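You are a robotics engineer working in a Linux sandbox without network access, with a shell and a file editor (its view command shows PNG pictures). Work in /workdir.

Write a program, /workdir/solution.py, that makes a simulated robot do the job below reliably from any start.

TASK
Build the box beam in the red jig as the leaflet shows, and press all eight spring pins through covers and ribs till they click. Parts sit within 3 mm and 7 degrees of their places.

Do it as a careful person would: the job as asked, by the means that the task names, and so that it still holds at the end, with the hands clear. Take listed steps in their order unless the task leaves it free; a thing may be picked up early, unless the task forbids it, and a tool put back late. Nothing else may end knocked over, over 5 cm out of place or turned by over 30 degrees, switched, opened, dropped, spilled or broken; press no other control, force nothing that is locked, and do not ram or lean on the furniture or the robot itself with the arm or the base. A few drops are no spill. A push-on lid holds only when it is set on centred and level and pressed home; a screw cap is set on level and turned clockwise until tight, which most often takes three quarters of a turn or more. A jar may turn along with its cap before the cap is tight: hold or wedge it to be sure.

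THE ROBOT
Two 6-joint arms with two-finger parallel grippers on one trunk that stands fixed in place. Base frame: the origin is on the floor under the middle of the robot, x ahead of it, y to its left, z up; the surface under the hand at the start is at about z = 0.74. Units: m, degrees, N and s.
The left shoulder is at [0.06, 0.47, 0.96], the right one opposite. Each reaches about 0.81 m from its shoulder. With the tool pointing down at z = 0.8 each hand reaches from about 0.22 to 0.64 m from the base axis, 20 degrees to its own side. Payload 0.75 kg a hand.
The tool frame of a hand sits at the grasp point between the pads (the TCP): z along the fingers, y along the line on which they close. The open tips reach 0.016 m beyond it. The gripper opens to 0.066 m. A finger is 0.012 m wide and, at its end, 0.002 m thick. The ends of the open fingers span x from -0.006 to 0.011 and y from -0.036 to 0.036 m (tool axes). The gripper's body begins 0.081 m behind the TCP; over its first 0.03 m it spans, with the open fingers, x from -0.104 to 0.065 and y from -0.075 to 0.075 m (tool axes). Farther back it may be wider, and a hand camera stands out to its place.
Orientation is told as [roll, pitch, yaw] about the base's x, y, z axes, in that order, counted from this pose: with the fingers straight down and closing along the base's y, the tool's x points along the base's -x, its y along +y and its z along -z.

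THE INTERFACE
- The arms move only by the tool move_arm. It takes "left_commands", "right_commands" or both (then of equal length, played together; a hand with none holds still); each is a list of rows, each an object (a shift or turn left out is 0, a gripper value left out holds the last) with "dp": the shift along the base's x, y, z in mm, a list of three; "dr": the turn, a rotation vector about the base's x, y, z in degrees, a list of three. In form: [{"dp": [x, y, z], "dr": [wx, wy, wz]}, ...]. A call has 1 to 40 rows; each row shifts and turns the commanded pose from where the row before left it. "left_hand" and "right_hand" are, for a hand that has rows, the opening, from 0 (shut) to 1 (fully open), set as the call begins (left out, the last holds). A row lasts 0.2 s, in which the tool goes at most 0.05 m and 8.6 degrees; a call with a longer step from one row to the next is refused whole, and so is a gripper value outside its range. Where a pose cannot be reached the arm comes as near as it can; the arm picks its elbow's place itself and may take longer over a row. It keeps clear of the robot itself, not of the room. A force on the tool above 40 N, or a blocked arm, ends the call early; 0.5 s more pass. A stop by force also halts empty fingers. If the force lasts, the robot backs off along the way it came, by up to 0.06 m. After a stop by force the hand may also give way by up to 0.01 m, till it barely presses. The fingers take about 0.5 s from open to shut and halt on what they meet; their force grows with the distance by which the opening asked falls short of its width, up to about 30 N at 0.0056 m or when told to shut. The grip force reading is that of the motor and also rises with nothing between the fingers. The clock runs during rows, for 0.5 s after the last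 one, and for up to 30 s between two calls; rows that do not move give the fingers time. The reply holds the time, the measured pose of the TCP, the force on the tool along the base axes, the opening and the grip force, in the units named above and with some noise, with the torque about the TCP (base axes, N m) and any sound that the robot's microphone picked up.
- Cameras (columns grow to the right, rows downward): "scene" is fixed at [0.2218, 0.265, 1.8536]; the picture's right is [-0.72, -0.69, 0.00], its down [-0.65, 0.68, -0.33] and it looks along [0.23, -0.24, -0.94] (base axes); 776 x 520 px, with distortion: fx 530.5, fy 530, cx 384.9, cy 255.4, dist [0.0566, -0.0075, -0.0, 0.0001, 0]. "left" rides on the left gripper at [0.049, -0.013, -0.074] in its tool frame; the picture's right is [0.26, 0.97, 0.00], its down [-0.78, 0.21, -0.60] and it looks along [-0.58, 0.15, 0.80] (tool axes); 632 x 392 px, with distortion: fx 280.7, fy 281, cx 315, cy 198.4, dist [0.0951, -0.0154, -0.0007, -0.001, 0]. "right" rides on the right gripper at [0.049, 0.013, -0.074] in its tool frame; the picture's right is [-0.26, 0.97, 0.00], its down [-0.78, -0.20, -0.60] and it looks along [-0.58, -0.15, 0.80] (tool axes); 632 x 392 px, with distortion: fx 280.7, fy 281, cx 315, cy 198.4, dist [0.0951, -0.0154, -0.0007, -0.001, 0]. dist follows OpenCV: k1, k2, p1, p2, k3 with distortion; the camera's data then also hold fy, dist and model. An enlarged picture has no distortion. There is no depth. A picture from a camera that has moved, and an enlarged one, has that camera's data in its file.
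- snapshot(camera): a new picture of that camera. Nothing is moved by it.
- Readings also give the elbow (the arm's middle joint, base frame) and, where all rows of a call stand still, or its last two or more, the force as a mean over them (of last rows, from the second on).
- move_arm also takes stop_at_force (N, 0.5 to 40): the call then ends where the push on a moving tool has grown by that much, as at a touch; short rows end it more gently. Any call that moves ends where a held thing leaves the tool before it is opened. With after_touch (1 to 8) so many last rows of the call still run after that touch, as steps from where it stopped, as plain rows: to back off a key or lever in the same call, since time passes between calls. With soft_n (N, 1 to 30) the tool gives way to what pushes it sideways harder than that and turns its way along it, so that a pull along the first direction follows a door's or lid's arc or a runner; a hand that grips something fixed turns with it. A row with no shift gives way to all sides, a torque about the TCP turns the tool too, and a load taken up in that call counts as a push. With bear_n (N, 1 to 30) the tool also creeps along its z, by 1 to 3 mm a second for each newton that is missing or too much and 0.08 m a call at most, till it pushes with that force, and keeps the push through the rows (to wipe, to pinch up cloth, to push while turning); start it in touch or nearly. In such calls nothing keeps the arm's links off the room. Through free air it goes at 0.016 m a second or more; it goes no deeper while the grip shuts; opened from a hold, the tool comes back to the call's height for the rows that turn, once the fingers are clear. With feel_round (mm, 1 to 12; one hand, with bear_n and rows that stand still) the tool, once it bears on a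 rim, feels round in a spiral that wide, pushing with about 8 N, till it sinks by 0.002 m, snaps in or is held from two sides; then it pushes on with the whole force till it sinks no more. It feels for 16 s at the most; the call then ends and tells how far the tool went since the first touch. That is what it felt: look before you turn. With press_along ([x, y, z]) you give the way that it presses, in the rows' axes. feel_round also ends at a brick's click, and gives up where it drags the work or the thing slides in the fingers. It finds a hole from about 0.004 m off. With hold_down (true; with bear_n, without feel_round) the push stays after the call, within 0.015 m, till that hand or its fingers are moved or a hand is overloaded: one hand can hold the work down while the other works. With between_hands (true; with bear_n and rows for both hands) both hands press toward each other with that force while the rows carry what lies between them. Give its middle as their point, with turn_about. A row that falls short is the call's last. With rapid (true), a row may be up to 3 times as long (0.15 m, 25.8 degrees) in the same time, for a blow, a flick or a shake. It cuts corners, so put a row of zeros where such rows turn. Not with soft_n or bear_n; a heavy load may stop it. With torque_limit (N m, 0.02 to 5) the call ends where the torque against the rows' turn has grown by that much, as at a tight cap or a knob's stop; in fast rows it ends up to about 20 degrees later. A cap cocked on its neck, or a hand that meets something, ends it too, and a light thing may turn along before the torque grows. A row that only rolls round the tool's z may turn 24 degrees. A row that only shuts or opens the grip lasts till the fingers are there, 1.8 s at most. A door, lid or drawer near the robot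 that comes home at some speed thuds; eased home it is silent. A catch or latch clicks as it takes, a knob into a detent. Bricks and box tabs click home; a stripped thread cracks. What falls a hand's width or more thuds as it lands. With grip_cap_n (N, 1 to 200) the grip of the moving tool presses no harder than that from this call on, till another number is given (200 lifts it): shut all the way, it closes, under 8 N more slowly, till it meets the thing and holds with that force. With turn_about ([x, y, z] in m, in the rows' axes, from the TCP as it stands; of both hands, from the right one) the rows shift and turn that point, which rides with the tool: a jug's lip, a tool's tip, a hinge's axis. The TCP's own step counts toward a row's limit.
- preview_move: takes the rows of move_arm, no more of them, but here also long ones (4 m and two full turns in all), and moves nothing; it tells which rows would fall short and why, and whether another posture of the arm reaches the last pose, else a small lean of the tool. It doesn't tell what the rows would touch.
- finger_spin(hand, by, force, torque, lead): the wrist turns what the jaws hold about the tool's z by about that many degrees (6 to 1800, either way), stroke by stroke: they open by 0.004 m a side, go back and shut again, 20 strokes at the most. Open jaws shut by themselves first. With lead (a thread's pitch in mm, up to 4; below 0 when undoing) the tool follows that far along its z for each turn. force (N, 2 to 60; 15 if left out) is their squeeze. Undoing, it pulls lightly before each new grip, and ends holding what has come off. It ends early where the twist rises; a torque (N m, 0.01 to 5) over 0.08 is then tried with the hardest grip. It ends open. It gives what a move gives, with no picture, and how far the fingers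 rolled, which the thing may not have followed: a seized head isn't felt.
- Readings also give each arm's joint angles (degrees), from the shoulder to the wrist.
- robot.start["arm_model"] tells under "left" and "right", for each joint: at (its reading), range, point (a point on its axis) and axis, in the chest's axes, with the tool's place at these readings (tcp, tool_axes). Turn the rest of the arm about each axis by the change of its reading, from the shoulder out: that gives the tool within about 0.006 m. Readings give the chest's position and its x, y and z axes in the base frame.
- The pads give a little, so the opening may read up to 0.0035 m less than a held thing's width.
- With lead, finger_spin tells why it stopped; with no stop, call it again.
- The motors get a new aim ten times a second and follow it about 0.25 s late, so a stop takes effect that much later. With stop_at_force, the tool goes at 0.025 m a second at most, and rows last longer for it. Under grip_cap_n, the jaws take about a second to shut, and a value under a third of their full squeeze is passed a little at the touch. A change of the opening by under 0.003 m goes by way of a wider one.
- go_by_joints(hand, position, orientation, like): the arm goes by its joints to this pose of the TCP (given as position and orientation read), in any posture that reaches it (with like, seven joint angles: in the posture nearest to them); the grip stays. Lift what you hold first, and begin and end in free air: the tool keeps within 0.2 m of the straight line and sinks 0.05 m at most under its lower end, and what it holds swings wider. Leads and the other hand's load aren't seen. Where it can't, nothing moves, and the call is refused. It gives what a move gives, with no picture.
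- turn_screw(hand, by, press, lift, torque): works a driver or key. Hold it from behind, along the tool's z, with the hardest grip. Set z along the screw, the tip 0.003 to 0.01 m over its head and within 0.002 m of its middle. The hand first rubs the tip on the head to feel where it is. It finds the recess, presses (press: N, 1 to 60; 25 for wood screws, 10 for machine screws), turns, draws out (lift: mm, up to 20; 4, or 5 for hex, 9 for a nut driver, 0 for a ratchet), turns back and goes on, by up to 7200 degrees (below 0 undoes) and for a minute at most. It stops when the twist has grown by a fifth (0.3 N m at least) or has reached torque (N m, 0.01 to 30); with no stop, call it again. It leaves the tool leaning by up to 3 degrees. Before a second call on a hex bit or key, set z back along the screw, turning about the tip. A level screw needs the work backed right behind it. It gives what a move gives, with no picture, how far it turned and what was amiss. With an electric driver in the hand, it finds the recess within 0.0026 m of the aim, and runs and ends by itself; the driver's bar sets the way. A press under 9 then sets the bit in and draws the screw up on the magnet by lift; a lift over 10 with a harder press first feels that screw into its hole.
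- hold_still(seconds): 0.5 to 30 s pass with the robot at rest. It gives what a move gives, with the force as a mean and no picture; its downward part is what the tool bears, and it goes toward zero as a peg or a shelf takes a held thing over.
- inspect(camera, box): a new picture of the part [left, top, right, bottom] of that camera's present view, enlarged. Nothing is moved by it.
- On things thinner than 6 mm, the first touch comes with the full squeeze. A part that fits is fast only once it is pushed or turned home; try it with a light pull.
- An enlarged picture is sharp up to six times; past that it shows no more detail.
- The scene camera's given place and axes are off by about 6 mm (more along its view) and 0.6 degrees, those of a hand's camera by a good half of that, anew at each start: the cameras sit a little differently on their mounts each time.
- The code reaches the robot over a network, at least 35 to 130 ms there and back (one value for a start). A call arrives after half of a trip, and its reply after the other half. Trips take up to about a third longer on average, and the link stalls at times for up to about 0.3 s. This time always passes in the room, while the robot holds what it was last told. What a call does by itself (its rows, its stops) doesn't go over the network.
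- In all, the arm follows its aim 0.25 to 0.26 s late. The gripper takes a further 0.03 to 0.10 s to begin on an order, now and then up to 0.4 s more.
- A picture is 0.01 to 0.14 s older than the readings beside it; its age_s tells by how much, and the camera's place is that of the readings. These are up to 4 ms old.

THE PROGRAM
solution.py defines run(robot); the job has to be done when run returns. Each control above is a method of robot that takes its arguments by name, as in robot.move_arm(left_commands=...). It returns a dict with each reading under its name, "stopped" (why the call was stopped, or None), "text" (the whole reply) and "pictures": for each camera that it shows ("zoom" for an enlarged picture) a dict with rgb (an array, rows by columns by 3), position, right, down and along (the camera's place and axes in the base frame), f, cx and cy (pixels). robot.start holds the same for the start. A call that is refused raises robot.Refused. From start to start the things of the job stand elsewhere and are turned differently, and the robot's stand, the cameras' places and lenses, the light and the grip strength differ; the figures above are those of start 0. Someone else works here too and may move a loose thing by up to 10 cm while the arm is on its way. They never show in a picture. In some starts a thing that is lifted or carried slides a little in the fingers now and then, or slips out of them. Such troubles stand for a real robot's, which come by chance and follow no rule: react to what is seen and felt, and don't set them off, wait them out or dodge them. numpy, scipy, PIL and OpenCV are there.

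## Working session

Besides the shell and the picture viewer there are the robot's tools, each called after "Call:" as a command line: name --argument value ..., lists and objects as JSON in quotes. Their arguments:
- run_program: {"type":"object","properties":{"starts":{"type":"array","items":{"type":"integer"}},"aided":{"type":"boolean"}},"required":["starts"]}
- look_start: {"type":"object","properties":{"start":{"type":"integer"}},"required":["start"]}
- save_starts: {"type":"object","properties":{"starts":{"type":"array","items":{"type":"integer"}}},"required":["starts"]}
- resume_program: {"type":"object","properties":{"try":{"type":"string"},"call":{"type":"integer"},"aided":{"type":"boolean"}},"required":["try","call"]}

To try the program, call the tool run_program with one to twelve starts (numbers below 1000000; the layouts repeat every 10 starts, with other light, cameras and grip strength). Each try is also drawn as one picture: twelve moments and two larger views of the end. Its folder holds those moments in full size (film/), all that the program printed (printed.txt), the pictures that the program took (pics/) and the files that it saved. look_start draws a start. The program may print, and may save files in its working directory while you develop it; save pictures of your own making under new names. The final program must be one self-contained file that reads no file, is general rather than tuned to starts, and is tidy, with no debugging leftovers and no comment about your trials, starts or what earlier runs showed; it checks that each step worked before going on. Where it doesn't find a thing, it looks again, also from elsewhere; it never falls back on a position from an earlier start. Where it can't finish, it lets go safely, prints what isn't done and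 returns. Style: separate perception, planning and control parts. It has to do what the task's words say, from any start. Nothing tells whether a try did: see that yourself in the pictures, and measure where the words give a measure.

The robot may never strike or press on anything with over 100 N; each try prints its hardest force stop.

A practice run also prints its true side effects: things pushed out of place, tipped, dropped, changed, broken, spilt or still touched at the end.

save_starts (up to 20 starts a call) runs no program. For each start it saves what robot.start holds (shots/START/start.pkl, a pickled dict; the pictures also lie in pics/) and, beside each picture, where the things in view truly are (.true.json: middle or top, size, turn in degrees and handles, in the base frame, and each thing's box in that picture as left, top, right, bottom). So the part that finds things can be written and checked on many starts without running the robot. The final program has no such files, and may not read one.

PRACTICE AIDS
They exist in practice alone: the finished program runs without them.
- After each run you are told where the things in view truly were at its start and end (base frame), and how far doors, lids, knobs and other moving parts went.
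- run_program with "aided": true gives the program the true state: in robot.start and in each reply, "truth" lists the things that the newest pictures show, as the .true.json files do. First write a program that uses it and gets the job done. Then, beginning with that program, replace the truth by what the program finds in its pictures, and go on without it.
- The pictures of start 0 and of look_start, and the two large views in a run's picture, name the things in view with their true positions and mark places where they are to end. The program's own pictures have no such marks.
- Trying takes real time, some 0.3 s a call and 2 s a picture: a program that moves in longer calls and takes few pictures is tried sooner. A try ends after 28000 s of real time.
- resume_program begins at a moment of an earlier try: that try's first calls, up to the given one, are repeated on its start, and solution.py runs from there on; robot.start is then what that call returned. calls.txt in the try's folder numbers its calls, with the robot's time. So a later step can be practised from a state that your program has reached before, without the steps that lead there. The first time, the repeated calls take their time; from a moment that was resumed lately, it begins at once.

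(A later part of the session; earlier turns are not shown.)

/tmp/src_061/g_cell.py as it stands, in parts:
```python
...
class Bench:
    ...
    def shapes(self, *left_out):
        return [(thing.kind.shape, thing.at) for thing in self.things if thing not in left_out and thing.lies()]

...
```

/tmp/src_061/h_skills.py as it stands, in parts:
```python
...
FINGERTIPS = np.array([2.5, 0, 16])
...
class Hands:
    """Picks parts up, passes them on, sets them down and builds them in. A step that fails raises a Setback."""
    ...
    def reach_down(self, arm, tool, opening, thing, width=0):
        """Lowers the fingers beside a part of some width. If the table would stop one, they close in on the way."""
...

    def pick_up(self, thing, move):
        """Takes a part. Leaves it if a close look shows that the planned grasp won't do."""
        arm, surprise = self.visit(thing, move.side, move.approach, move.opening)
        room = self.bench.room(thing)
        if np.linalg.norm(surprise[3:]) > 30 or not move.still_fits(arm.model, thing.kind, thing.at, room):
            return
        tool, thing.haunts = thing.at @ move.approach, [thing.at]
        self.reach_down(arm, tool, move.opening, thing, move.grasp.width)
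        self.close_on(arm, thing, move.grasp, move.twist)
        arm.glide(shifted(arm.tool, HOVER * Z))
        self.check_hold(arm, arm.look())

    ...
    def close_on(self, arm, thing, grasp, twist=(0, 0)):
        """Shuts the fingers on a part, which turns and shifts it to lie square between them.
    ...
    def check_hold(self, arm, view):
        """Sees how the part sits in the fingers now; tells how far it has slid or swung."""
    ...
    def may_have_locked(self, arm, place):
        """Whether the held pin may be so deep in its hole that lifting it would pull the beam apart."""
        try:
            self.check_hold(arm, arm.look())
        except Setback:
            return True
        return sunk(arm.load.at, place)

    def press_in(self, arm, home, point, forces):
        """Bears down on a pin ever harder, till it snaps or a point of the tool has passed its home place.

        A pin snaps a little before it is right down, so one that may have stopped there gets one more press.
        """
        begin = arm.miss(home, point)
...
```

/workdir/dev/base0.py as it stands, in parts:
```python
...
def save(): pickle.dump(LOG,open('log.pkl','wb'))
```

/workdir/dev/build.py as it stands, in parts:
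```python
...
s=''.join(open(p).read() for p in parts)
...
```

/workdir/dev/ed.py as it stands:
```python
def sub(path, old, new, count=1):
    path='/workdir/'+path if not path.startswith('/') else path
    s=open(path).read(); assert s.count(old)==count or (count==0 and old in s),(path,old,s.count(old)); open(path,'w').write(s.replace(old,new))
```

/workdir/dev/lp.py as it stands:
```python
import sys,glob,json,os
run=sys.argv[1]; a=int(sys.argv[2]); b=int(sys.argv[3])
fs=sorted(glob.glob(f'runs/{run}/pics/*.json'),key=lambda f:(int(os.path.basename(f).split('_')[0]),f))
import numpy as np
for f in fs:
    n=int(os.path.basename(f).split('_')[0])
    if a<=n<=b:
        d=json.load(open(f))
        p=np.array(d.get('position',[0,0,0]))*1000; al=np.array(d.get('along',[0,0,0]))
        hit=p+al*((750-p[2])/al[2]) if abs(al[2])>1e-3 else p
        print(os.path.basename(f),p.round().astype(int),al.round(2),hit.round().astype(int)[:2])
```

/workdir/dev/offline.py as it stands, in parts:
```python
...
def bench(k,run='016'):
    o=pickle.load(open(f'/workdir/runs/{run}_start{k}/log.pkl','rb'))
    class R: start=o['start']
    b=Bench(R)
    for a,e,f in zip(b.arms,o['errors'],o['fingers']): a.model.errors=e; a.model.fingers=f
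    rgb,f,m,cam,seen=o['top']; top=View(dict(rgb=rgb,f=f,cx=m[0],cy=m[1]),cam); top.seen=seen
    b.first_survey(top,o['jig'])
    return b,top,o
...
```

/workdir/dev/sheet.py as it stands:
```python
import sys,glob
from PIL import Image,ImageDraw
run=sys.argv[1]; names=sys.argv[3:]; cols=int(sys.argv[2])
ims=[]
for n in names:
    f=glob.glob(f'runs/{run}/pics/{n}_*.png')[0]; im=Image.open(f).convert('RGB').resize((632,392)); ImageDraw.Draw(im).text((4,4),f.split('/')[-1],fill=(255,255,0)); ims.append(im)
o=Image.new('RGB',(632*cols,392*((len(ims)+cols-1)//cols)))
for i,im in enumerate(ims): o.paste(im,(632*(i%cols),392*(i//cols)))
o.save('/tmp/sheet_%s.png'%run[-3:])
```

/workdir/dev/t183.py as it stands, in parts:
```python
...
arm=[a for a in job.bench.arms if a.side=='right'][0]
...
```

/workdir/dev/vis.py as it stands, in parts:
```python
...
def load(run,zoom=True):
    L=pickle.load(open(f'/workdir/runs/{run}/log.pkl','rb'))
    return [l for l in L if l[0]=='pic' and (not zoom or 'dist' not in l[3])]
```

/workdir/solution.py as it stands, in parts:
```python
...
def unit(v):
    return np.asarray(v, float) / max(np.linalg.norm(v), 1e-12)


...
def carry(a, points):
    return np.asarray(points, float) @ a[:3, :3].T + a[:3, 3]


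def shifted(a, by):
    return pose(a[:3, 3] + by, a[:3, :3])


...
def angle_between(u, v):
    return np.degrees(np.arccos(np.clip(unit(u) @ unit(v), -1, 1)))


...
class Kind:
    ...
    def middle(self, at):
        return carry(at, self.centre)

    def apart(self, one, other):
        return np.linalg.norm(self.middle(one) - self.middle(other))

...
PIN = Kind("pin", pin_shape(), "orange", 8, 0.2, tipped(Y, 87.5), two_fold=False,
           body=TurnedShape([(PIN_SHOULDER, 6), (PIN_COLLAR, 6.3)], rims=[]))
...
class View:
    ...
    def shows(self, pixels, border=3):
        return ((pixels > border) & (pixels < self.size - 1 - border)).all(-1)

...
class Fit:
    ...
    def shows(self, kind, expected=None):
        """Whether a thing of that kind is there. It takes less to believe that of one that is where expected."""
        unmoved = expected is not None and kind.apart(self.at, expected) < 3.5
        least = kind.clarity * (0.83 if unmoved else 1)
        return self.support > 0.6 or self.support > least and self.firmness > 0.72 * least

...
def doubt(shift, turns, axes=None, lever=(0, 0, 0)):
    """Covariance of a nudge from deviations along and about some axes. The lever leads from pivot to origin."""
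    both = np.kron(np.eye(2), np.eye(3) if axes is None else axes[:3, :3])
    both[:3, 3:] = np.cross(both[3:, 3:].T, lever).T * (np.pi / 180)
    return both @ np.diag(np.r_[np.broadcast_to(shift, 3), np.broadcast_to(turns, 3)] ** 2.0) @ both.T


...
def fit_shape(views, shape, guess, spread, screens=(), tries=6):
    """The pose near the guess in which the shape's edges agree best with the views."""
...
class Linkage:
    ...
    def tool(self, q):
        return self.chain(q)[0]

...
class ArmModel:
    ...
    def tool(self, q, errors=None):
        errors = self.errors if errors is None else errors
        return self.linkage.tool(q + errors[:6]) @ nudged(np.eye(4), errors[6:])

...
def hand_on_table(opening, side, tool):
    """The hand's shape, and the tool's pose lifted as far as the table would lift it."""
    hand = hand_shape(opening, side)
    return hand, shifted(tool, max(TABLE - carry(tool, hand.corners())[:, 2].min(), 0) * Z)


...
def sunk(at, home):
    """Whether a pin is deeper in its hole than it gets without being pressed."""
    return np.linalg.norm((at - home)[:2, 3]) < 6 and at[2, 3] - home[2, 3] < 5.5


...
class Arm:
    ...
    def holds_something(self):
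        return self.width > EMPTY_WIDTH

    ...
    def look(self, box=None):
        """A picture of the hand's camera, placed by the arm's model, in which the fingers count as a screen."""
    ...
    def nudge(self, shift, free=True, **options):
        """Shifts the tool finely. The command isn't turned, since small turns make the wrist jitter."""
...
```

```bash
cd /workdir; python3 - <<'E'
import sys; sys.path.insert(0,'dev')
from ed import sub
sub('src/h_skills.py','''        """Whether the held pin may be so deep in its hole that lifting it would pull the beam apart."""
        try:
            self.check_hold(arm, arm.look())
        except Setback:
            return True
        return sunk(arm.load.at, place)
''','''        """Whether the held pin may be so deep in its hole that lifting it would pull the beam apart.

        Such a pin stands upright. One that has swung in the fingers would fall on the cover if it were let go.
        """
        view, pin = arm.look(), arm.load
        with contextlib.suppress(Setback):
            self.check_hold(arm, view)
            if not sunk(pin.at, place) or angle_between(pin.at[:3, 2], Z) < 12:
                return sunk(pin.at, place)
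        fit = fit_shape([view], PIN.shape, place, doubt(1.5, 2), self.bench.shapes())
        return fit.shows(PIN) or not arm.holds_something()
''')
E
awk 'length>120' src/*.py; python3 dev/build.py; python3 -m pyflakes solution.py 2>/dev/null | head; python3 -c "import ast;ast.parse(open('/workdir/solution.py').read())"; cp solution.py /tmp/solution_062.py; rm -rf /tmp/src_062; cp -r src /tmp/src_062; grep -n "def lies" -A3 src/g_cell.py; cat runs/061_start190/printed.txt | uniq -c; python3 dev/lp.py 061_start190 55 330 | grep -v zoom | cut -c1-70 | head -40
```

```text
3105 lines
24:    def lies(self):
25-        return self.state not in ("held", "lost")
26-
27-    def settle(self, at):
      1 the fingers shut to 0 mm on the baffle
      5 the fingers don't get down beside the pin, 13 mm short
      1 the fingers don't get down beside the pin, 14 mm short
      5 the fingers don't get down beside the pin, 13 mm short
      1 The beam is built and all eight pins are home.
057_left.json [462 307 931] [ 0.42 -0.63 -0.66] [577 134]
060_left.json [392 232 925] [ 0.71 -0.3  -0.63] [589 150]
064_left.json [630 189 952] [-0.37 -0.13 -0.92] [549 160]
069_right.json [414 -45 926] [ 0.55  0.37 -0.75] [543  42]
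072_right.json [416 -54 935] [ 0.58  0.45 -0.68] [575  70]
074_right.json [495  76 976] [ 0.16 -0.14 -0.98] [533  43]
077_right.json [ 506 -117  931] [ 0.21  0.69 -0.69] [561  66]
079_right.json [420 -67 927] [ 0.55  0.51 -0.66] [568  69]
083_right.json [562 -10 973] [-0.36  0.04 -0.93] [475  -1]
090_right.json [ 449 -151  929] [-0.5   0.38 -0.78] [336 -65]
094_right.json [ 606 -184  958] [ 0.18  0.13 -0.97] [ 646 -155]
098_right.json [ 666 -390  947] [ 0.09  0.43 -0.9 ] [ 685 -297]
100_right.json [ 581 -579  931] [-0.21  0.59 -0.78] [ 533 -442]
103_right.json [ 423 -409  931] [-0.26  0.57 -0.78] [ 363 -278]
105_right.json [394  44 943] [-0.27  0.34 -0.9 ] [337 116]
111_left.json [217 260 898] [ 0.86  0.33 -0.4 ] [532 381]
115_left.json [628 170 942] [-0.2  -0.4  -0.89] [585  83]
118_left.json [326 280 923] [ 0.34  0.15 -0.93] [390 307]
125_left.json [315 287 897] [ 0.34  0.15 -0.93] [369 311]
127_left.json [473 372 900] [ 0.17 -0.3  -0.94] [501 323]
136_left.json [548  53 882] [ 0.43  0.07 -0.9 ] [611  63]
139_left.json [550  53 884] [ 0.43  0.06 -0.9 ] [614  62]
164_left.json [432 365 931] [ 0.56 -0.16 -0.81] [555 330]
166_left.json [346 244 928] [-0.08  0.61 -0.79] [327 381]
170_left.json [536 184 930] [-0.51 -0.31 -0.8 ] [421 116]
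173_left.json [518  52 824] [ 0.96  0.13 -0.23] [832  94]
181_left.json [546  44 812] [ 0.97  0.13 -0.22] [815  80]
184_left.json [390 372 830] [-0.42 -0.84 -0.35] [294 182]
187_left.json [400 375 823] [-0.5  -0.83 -0.25] [252 131]
194_left.json [399 174 854] [ 0.17 -0.94 -0.31] [ 456 -141]
200_left.json [403 146 846] [ 0.16 -0.93 -0.32] [ 451 -137]
203_left.json [540 210 866] [ 0.17 -0.93 -0.32] [ 601 -125]
207_left.json [537 194 835] [ 0.16 -0.93 -0.33] [579 -42]
213_left.json [538 207 879] [ 0.18 -0.93 -0.31] [ 611 -177]
215_left.json [431  81 897] [ 0.87  0.27 -0.41] [742 178]
219_left.json [544 471 880] [-0.43  0.77 -0.47] [425 686]
225_left.json [541 491 864] [-0.45  0.77 -0.46] [430 680]
228_left.json [471 127 921] [ 0.85  0.22 -0.48] [771 206]
232_left.json [482 127 887] [ 0.84  0.22 -0.49] [718 188]
242_left.json [469 128 903] [ 0.85  0.21 -0.49] [736 195]
```

```bash
cd /workdir; grep -n "def recognise" -A28 src/g_cell.py; sed -n 1,30p src/g_cell.py; grep -n "def spare_shoulder" -A28 src/d_kinematics.py; grep -n "def strain" -A16 src/d_kinematics.py; sed -n 260,275p src/f_arm.py; sed -n 108,135p runs/061_start180/calls.txt | tr '\n' ';'; cat dev/t4.py; python3 dev/lp.py 061_start180 120 160 | grep -v zoom
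```

```text
104:    def recognise(self, view, thing):
105-        """Takes the pose of a thing that lies about from a hand's picture; tells whether it was there."""
106-        kind, screens = thing.kind, self.shapes(thing)
107-        if thing.state == "perched":
108-            fit = likeliest_fit([view], kind, thing.at, [doubt(1, 1.5), doubt(3, 6)], screens)
109-        else:
110-            fit = resting_fit(view, kind, thing.at, screens)
111-        there = fit.shows(kind, thing.at)
112-        if there:
113-            thing.at = kind.tidy(fit.at)
114-        doubtful = not fit.shows(kind) or thing.state == "loose" and buried(kind, fit.at, screens) > 4
115-        if doubtful and (kind in PLATES or thing.state == "perched"):
116-            for fit in self.leaning_fits(view, thing, kind.middle(thing.at), 70)[:1]:
117-                if fit.merit > 0.48:
118-                    thing.settle(fit.at)
119-                    return True
120-        return there
121-
122-    def occupied(self, thing, at):
123-        """Whether another thing of the same kind is known to be there."""
124-        return any(thing.kind.overlap(at, other.at)
125-                   for other in self.of(thing.kind) if other is not thing and other.lies())
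126-
127-    def refute(self, thing):
128-        """Gives a thing up for lost; only a hand's camera may find it in the same place again."""
129-        thing.state = "lost"
130-        self.refuted.append((thing.kind, thing.at))
131-
132-    def seen_place(self, view, place):


# ======================================================================================
# CONTROL: what is known of the table, and how the robot looks for it
# ======================================================================================

SURVEYED = np.array([200, -680]), np.array([900, 680])
SEARCHED = [np.array([x, side * y, TABLE]) for side in (-1, 1)
            for x, y in ((400, 110), (650, 110), (720, 350), (560, 520), (400, 350))]
JIG_NOOKS = np.array([(190, 0, 0), (-190, 0, 0), (0, 70, 0), (0, -70, 0)])


class Thing:
    """A thing on the bench. It is loose on the table, held, set in the beam, perched on something, fixed, or lost.

    Its haunts are where it is looked for if it slips: where it was taken from, where it was going, where it was lost.
    """

    def __init__(self, kind, at, state="loose"):
        self.kind, self.at, self.state = kind, at, state
        self.in_hand, self.grasp, self.haunts = None, None, []
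        self.failures, self.pushes, self.sighted = 0, 0, False

    def lies(self):
        return self.state not in ("held", "lost")

    def settle(self, at):
        """Takes a pose that a hand's camera has found."""
        self.at, self.state, self.sighted = self.kind.tidy(at), "loose" if self.kind.lies_flat(at) else "perched", True

119:    def spare_shoulder(self, start, path, payload):
120-        """The path, bent outward wherever an overloaded shoulder would have to rise: there the elbow lifts."""
121-        spared = [start]
122-        for q in path:
123-            tool = self.tool(q)
124-            if self.linkage.loads(spared[-1], payload)[1] > SHOULDER_STRENGTH:
125-                while q[1] < spared[-1][1] - 0.1 and q[2] > self.linkage.crook + 15:
126-                    tool = shifted(tool, 0.5 * self.outward(tool))
127-                    q = self.joints(tool, q)
128-            spared.append(q)
129-        return spared[1:]
130-
131-    def strain(self, q):
132-        """A cost for postures near full stretch, near a straight wrist or near a joint's end; infinite past them."""
133-        bend, wrist = q[..., 2] - self.linkage.crook, q[..., 4]
134-        cost = (np.maximum(50 - bend, 0) / 18) ** 2 + (np.maximum(42 - wrist, 0) / 16) ** 2
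135-        cost += (np.maximum(np.abs(q[..., 5]) - 155, 0) / 8) ** 2 + (np.maximum(np.abs(q[..., 3]) - 70, 0) / 30) ** 2
136-        room = np.minimum(q - self.linkage.limits[:, 0], self.linkage.limits[:, 1] - q)
137-        cost += np.maximum(4 - room[..., 1], 0) ** 2 / 6
138-        inside = (room > [2, 0.2, 2, 2, 2, 2]).all(-1)
139-        return np.where(inside & (bend > 17) & (wrist > 13) & (np.abs(q[..., 3]) < 120), cost, np.inf)
140-
141-
142-class Calibration:
143-    """Finds both arms' errors and the jig's pose from the hand cameras' sightings of the jig and of the fingers."""
144-
145-    def __init__(self, models, jig):
146-        self.models, self.sightings, self.finger_fits = models, [], {model: [] for model in models}
147-        self.prior = np.r_[np.zeros(24), jig[:2, 3], yaw_of(jig)]
131:    def strain(self, q):
132-        """A cost for postures near full stretch, near a straight wrist or near a joint's end; infinite past them."""
133-        bend, wrist = q[..., 2] - self.linkage.crook, q[..., 4]
134-        cost = (np.maximum(50 - bend, 0) / 18) ** 2 + (np.maximum(42 - wrist, 0) / 16) ** 2
135-        cost += (np.maximum(np.abs(q[..., 5]) - 155, 0) / 8) ** 2 + (np.maximum(np.abs(q[..., 3]) - 70, 0) / 30) ** 2
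136-        room = np.minimum(q - self.linkage.limits[:, 0], self.linkage.limits[:, 1] - q)
137-        cost += np.maximum(4 - room[..., 1], 0) ** 2 / 6
138-        inside = (room > [2, 0.2, 2, 2, 2, 2]).all(-1)
139-        return np.where(inside & (bend > 17) & (wrist > 13) & (np.abs(q[..., 3]) < 120), cost, np.inf)
140-
141-
142-class Calibration:
143-    """Finds both arms' errors and the jig's pose from the hand cameras' sightings of the jig and of the fingers."""
144-
145-    def __init__(self, models, jig):
146-        self.models, self.sightings, self.finger_fits = models, [], {model: [] for model in models}
147-        self.prior = np.r_[np.zeros(24), jig[:2, 3], yaw_of(jig)]
            q = q + slid
        self.send(commands, **options)
        if free:
            sense = np.where(np.abs(self.q - begin) > 0.1, np.sign(self.q - begin), sense)
            self.slack.learn(self.loads(self.q), sense, self.aim - self.q, (self.q - begin) * sense > 0.1, 0.06)
108 278.6 s move_arm;109 278.8 s snapshot;110 287.6 s move_arm;111 293.0 s move_arm;112 293.1 s snapshot;113 295.6 s move_arm;114 295.7 s snapshot;115 304.3 s move_arm;116 305.5 s move_arm;117 306.8 s move_arm;118 307.8 s move_arm;119 308.8 s move_arm;120 309.8 s move_arm;121 310.8 s move_arm;122 311.8 s move_arm;123 312.9 s move_arm;124 313.9 s move_arm;125 314.9 s move_arm;126 315.9 s move_arm;127 316.9 s move_arm;128 319.9 s move_arm;129 327.6 s move_arm;130 327.7 s inspect;131 327.8 s inspect;132 327.9 s inspect;133 328.0 s inspect;134 328.3 s inspect;135 328.4 s inspect;# stops once the way for the channel is clear
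_pu=Hands.pick_up
def pu(s,th,m):
    if th.kind is CHANNEL:
        s.bench.survey(); raise RuntimeError('early end')
    return _pu(s,th,m)
Hands.pick_up=pu
125_left.json [519  56 825] [ 0.97  0.12 -0.23] [836  97]
131_left.json [546  46 825] [ 0.97  0.13 -0.22] [873  89]
135_left.json [474 396 818] [-0.97 -0.14 -0.21] [165 351]
137_left.json [472 397 863] [-0.97 -0.14 -0.21] [-44 322]
```

```bash
cd /workdir; grep -n "def resting_fit" -A24 src/*.py | cut -d- -f3-; grep -n "def tidy" -A14 src/*.py | cut -d- -f3-; python3 dev/sheet.py 061_start180 2 125 131; python3 dev/sheet.py 061_start190 2 173 181; python3 - <<'E'
from PIL import Image
a=Image.open('/tmp/sheet_180.png');b=Image.open('/tmp/sheet_190.png')
o=Image.new('RGB',(1264,784));o.paste(a,(0,0));o.paste(b,(0,392));o.save('/tmp/sheet_x.png')
E
```

```text
src/c2_survey.py:193:def resting_fit(view, kind, guess, screens):
    """The fit of a thing that rests about as in this pose. A pin or a rib may have been seen the wrong way round."""
    guess = shifted(guess, max(TABLE - carry(guess, kind.shape.corners())[:, 2].min(), 0) * Z)
    guesses = kind.flips(guess) if kind is RIB else [guess]
    if kind is PIN:
        guesses.append(lay_pin(view.camera[:3, 3], guess @ pose((0, 0, 51), turn(180 * X)), screens))
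    fits = [fit_shape([view], kind.shape, guess, resting_doubt(kind, guess, 4, 7), screens) for guess in guesses]
    return max(fits, key=lambda fit: fit.merit + 0.04 * (kind is RIB and fit is fits[0]))


def leaning_fit(view, kind, guess, screens):
    """The fit of a thing that is seen about as in this pose, but may lean on others or lie on top of them."""
    sight = unit(view.camera[:3, 3] - kind.middle(guess))
    rise = rise_clear(kind, guess, sight, screens)
    leaning = doubt(4, 14, lever=guess[:3, 3] - kind.middle(guess)) + doubt_along(sight, 4 + 0.3 * rise)
    part = view.round_about(kind.shape, guess, 60)
    fits = [fit_shape([part], kind.shape, shifted(guess, share * rise * sight), spread, screens)
            for share, spread in ((0.6, leaning), (1, resting_doubt(kind, guess, 6, 7)))]
    for fit in fits:
        fit.merit -= np.clip(buried(kind, fit.at, screens) - 3, 0, 6) / 40
    return max(fits, key=lambda fit: fit.merit)


def square_view(f, side, camera):
    middle = (side - 1) / 2
src/b_shapes.py:152:    def tidy(self, at):
        """A pin looks alike however it is rolled; it is given the roll that keeps its y axis level."""
        if not self.turned or abs(at[2, 2]) > 0.98:
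            return at
        level = unit(np.cross(Z, at[:3, 2]))
        return pose(at[:3, 3], np.c_[np.cross(level, at[:3, 2]), level, at[:3, 2]])

    def agree(self, one, other):
        """Whether two poses are the same but for the play that a part has in its place."""
        corners = self.shape.corners() * ([0, 0, 1] if self.turned else 1)
        return bool((np.abs(carry(one, corners) - carry(other, corners)) < [3.5, 3.5, 2.0]).all())

    def flips(self, at):
        """The pose, and those turned over about its middle, which have much the same outline."""
        return [at] + [at @ pose(self.centre, turn(180 * axis)) @ pose(-self.centre) for axis in (X, Y, Z)]
```

View /tmp/sheet_x.png

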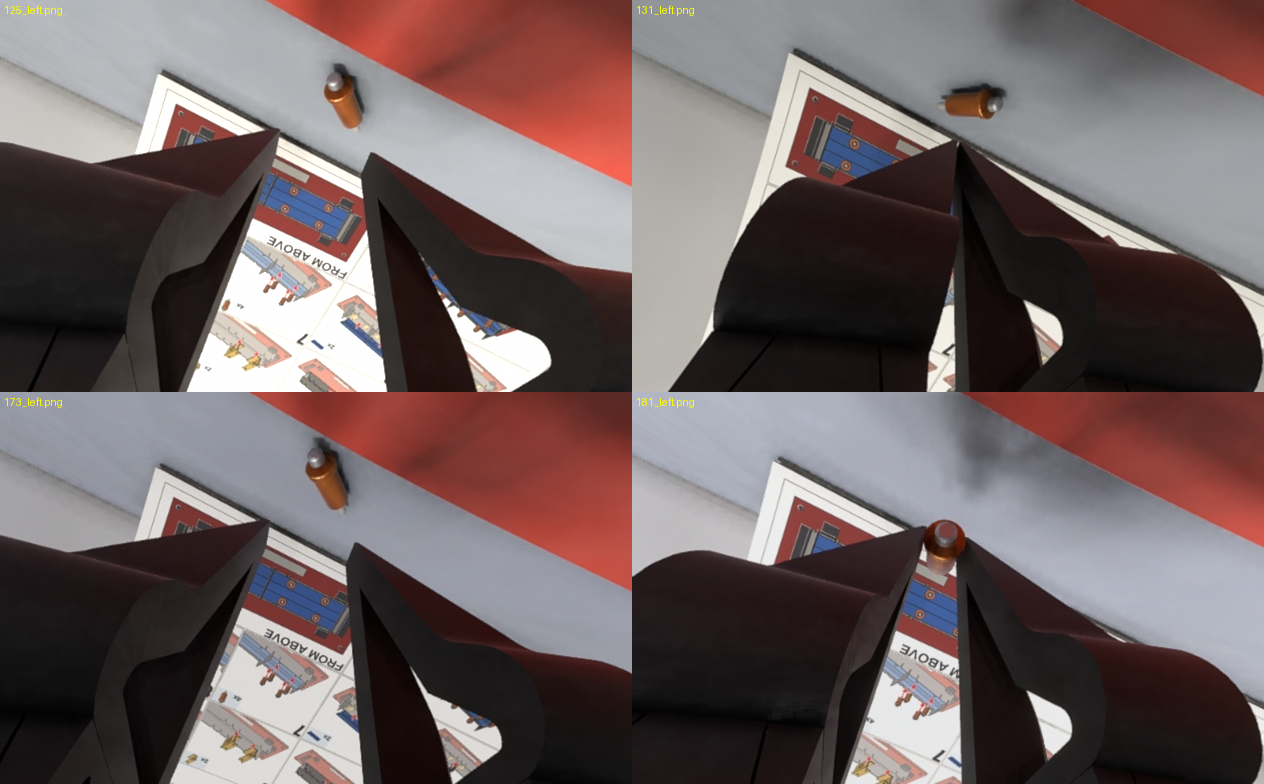

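```bash
cd /workdir; python3 - <<'E'
import sys; sys.path.insert(0,'dev')
from ed import sub
sub('src/h_skills.py','''        self.reach_down(arm, tool, move.opening, thing, move.grasp.width)
        self.close_on(''','''        self.reach_down(arm, tool, move.opening, thing, move.grasp.width)
        if thing.kind is PIN and (any(move.twist) or angle_between(tool[:3, 2], -Z) > 40):
            self.trim(arm, tool, thing, move.grasp.point)
        self.close_on(''')
sub('src/h_skills.py','''    def pick_up(self, thing, move):''','''    def trim(self, arm, tool, thing, point):
        """Slanted fingers have little hold on a pin: looks at it between them, and makes up for the last miss."""
        spread = doubt(2.5, (0.4, 0.4, 3), lever=thing.at[:3, 3] - carry(thing.at, point))
        fit = fit_shape([arm.look()], PIN.shape, thing.at, spread, self.bench.shapes(thing))
        if fit.shows(PIN):
            aside = carry(fit.at, point) - carry(thing.at, point)
            miss = arm.miss(hand_on_table(arm.opening, arm.side, tool)[1], FINGERTIPS) + aside
            thing.at = shifted(thing.at, aside)
            if np.linalg.norm(miss * [1, 1, 2]) > 2:
                arm.nudge(miss.clip(-5, 5), free=False)

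    def pick_up(self, thing, move):''')
E
sed -n 187,195p src/c1_fitting.py; cat > dev/t5.py <<'E'
_trim=Hands.trim
def _meas(s,arm,tool,at,point,thing):
    spread = doubt(2.5, (0.4, 0.4, 3), lever=at[:3, 3] - carry(at, point))
    fit = fit_shape([arm.look()], PIN.shape, at, spread, s.bench.shapes(thing))
    aside = carry(fit.at, point) - carry(at, point)
    m = arm.miss(hand_on_table(arm.opening, arm.side, tool)[1], FINGERTIPS)
    B=np.c_[unit(at[:3,2]*[1,1,0]),unit(np.cross(Z,at[:3,2])),Z]
    return f"sup {fit.support:.2f} {fit.shows(PIN)} aside {(aside@B).round(1)} arm {(m@B).round(1)} total {((m+aside)@B).round(1)}"
def trim(s,arm,tool,thing,point):
    at=thing.at
    print('TRIM at',PIN.middle(at).round(),'pt',point[2],'tilt',round(angle_between(tool[:3,2],-Z)),'ax',round(float(tool[:3,2]@at[:3,2]),2),_meas(s,arm,tool,at,point,thing))
    _trim(s,arm,tool,thing,point)
    print('TRIM  after',_meas(s,arm,tool,at,point,thing))
Hands.trim=trim
_co=Hands.close_on
def co(s,arm,thing,grasp,twist=(0,0)):
    try: _co(s,arm,thing,grasp,twist)
    finally: print('CLOSED',thing.kind.name,round(arm.width,1),twist)
Hands.close_on=co
E
python3 dev/build.py dev/t5.py dev/t4.py; tail -5 solution.py
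```

```text
def doubt(shift, turns, axes=None, lever=(0, 0, 0)):
    """Covariance of a nudge from deviations along and about some axes. The lever leads from pivot to origin."""
    both = np.kron(np.eye(2), np.eye(3) if axes is None else axes[:3, :3])
    both[:3, 3:] = np.cross(both[3:, 3:].T, lever).T * (np.pi / 180)
    return both @ np.diag(np.r_[np.broadcast_to(shift, 3), np.broadcast_to(turns, 3)] ** 2.0) @ both.T


def doubt_along(direction, shift):
    return np.outer(*[np.r_[shift * unit(direction), 0, 0, 0]] * 2)
3148 lines
def pu(s,th,m):
    if th.kind is CHANNEL:
        s.bench.survey(); raise RuntimeError('early end')
    return _pu(s,th,m)
Hands.pick_up=pu
```

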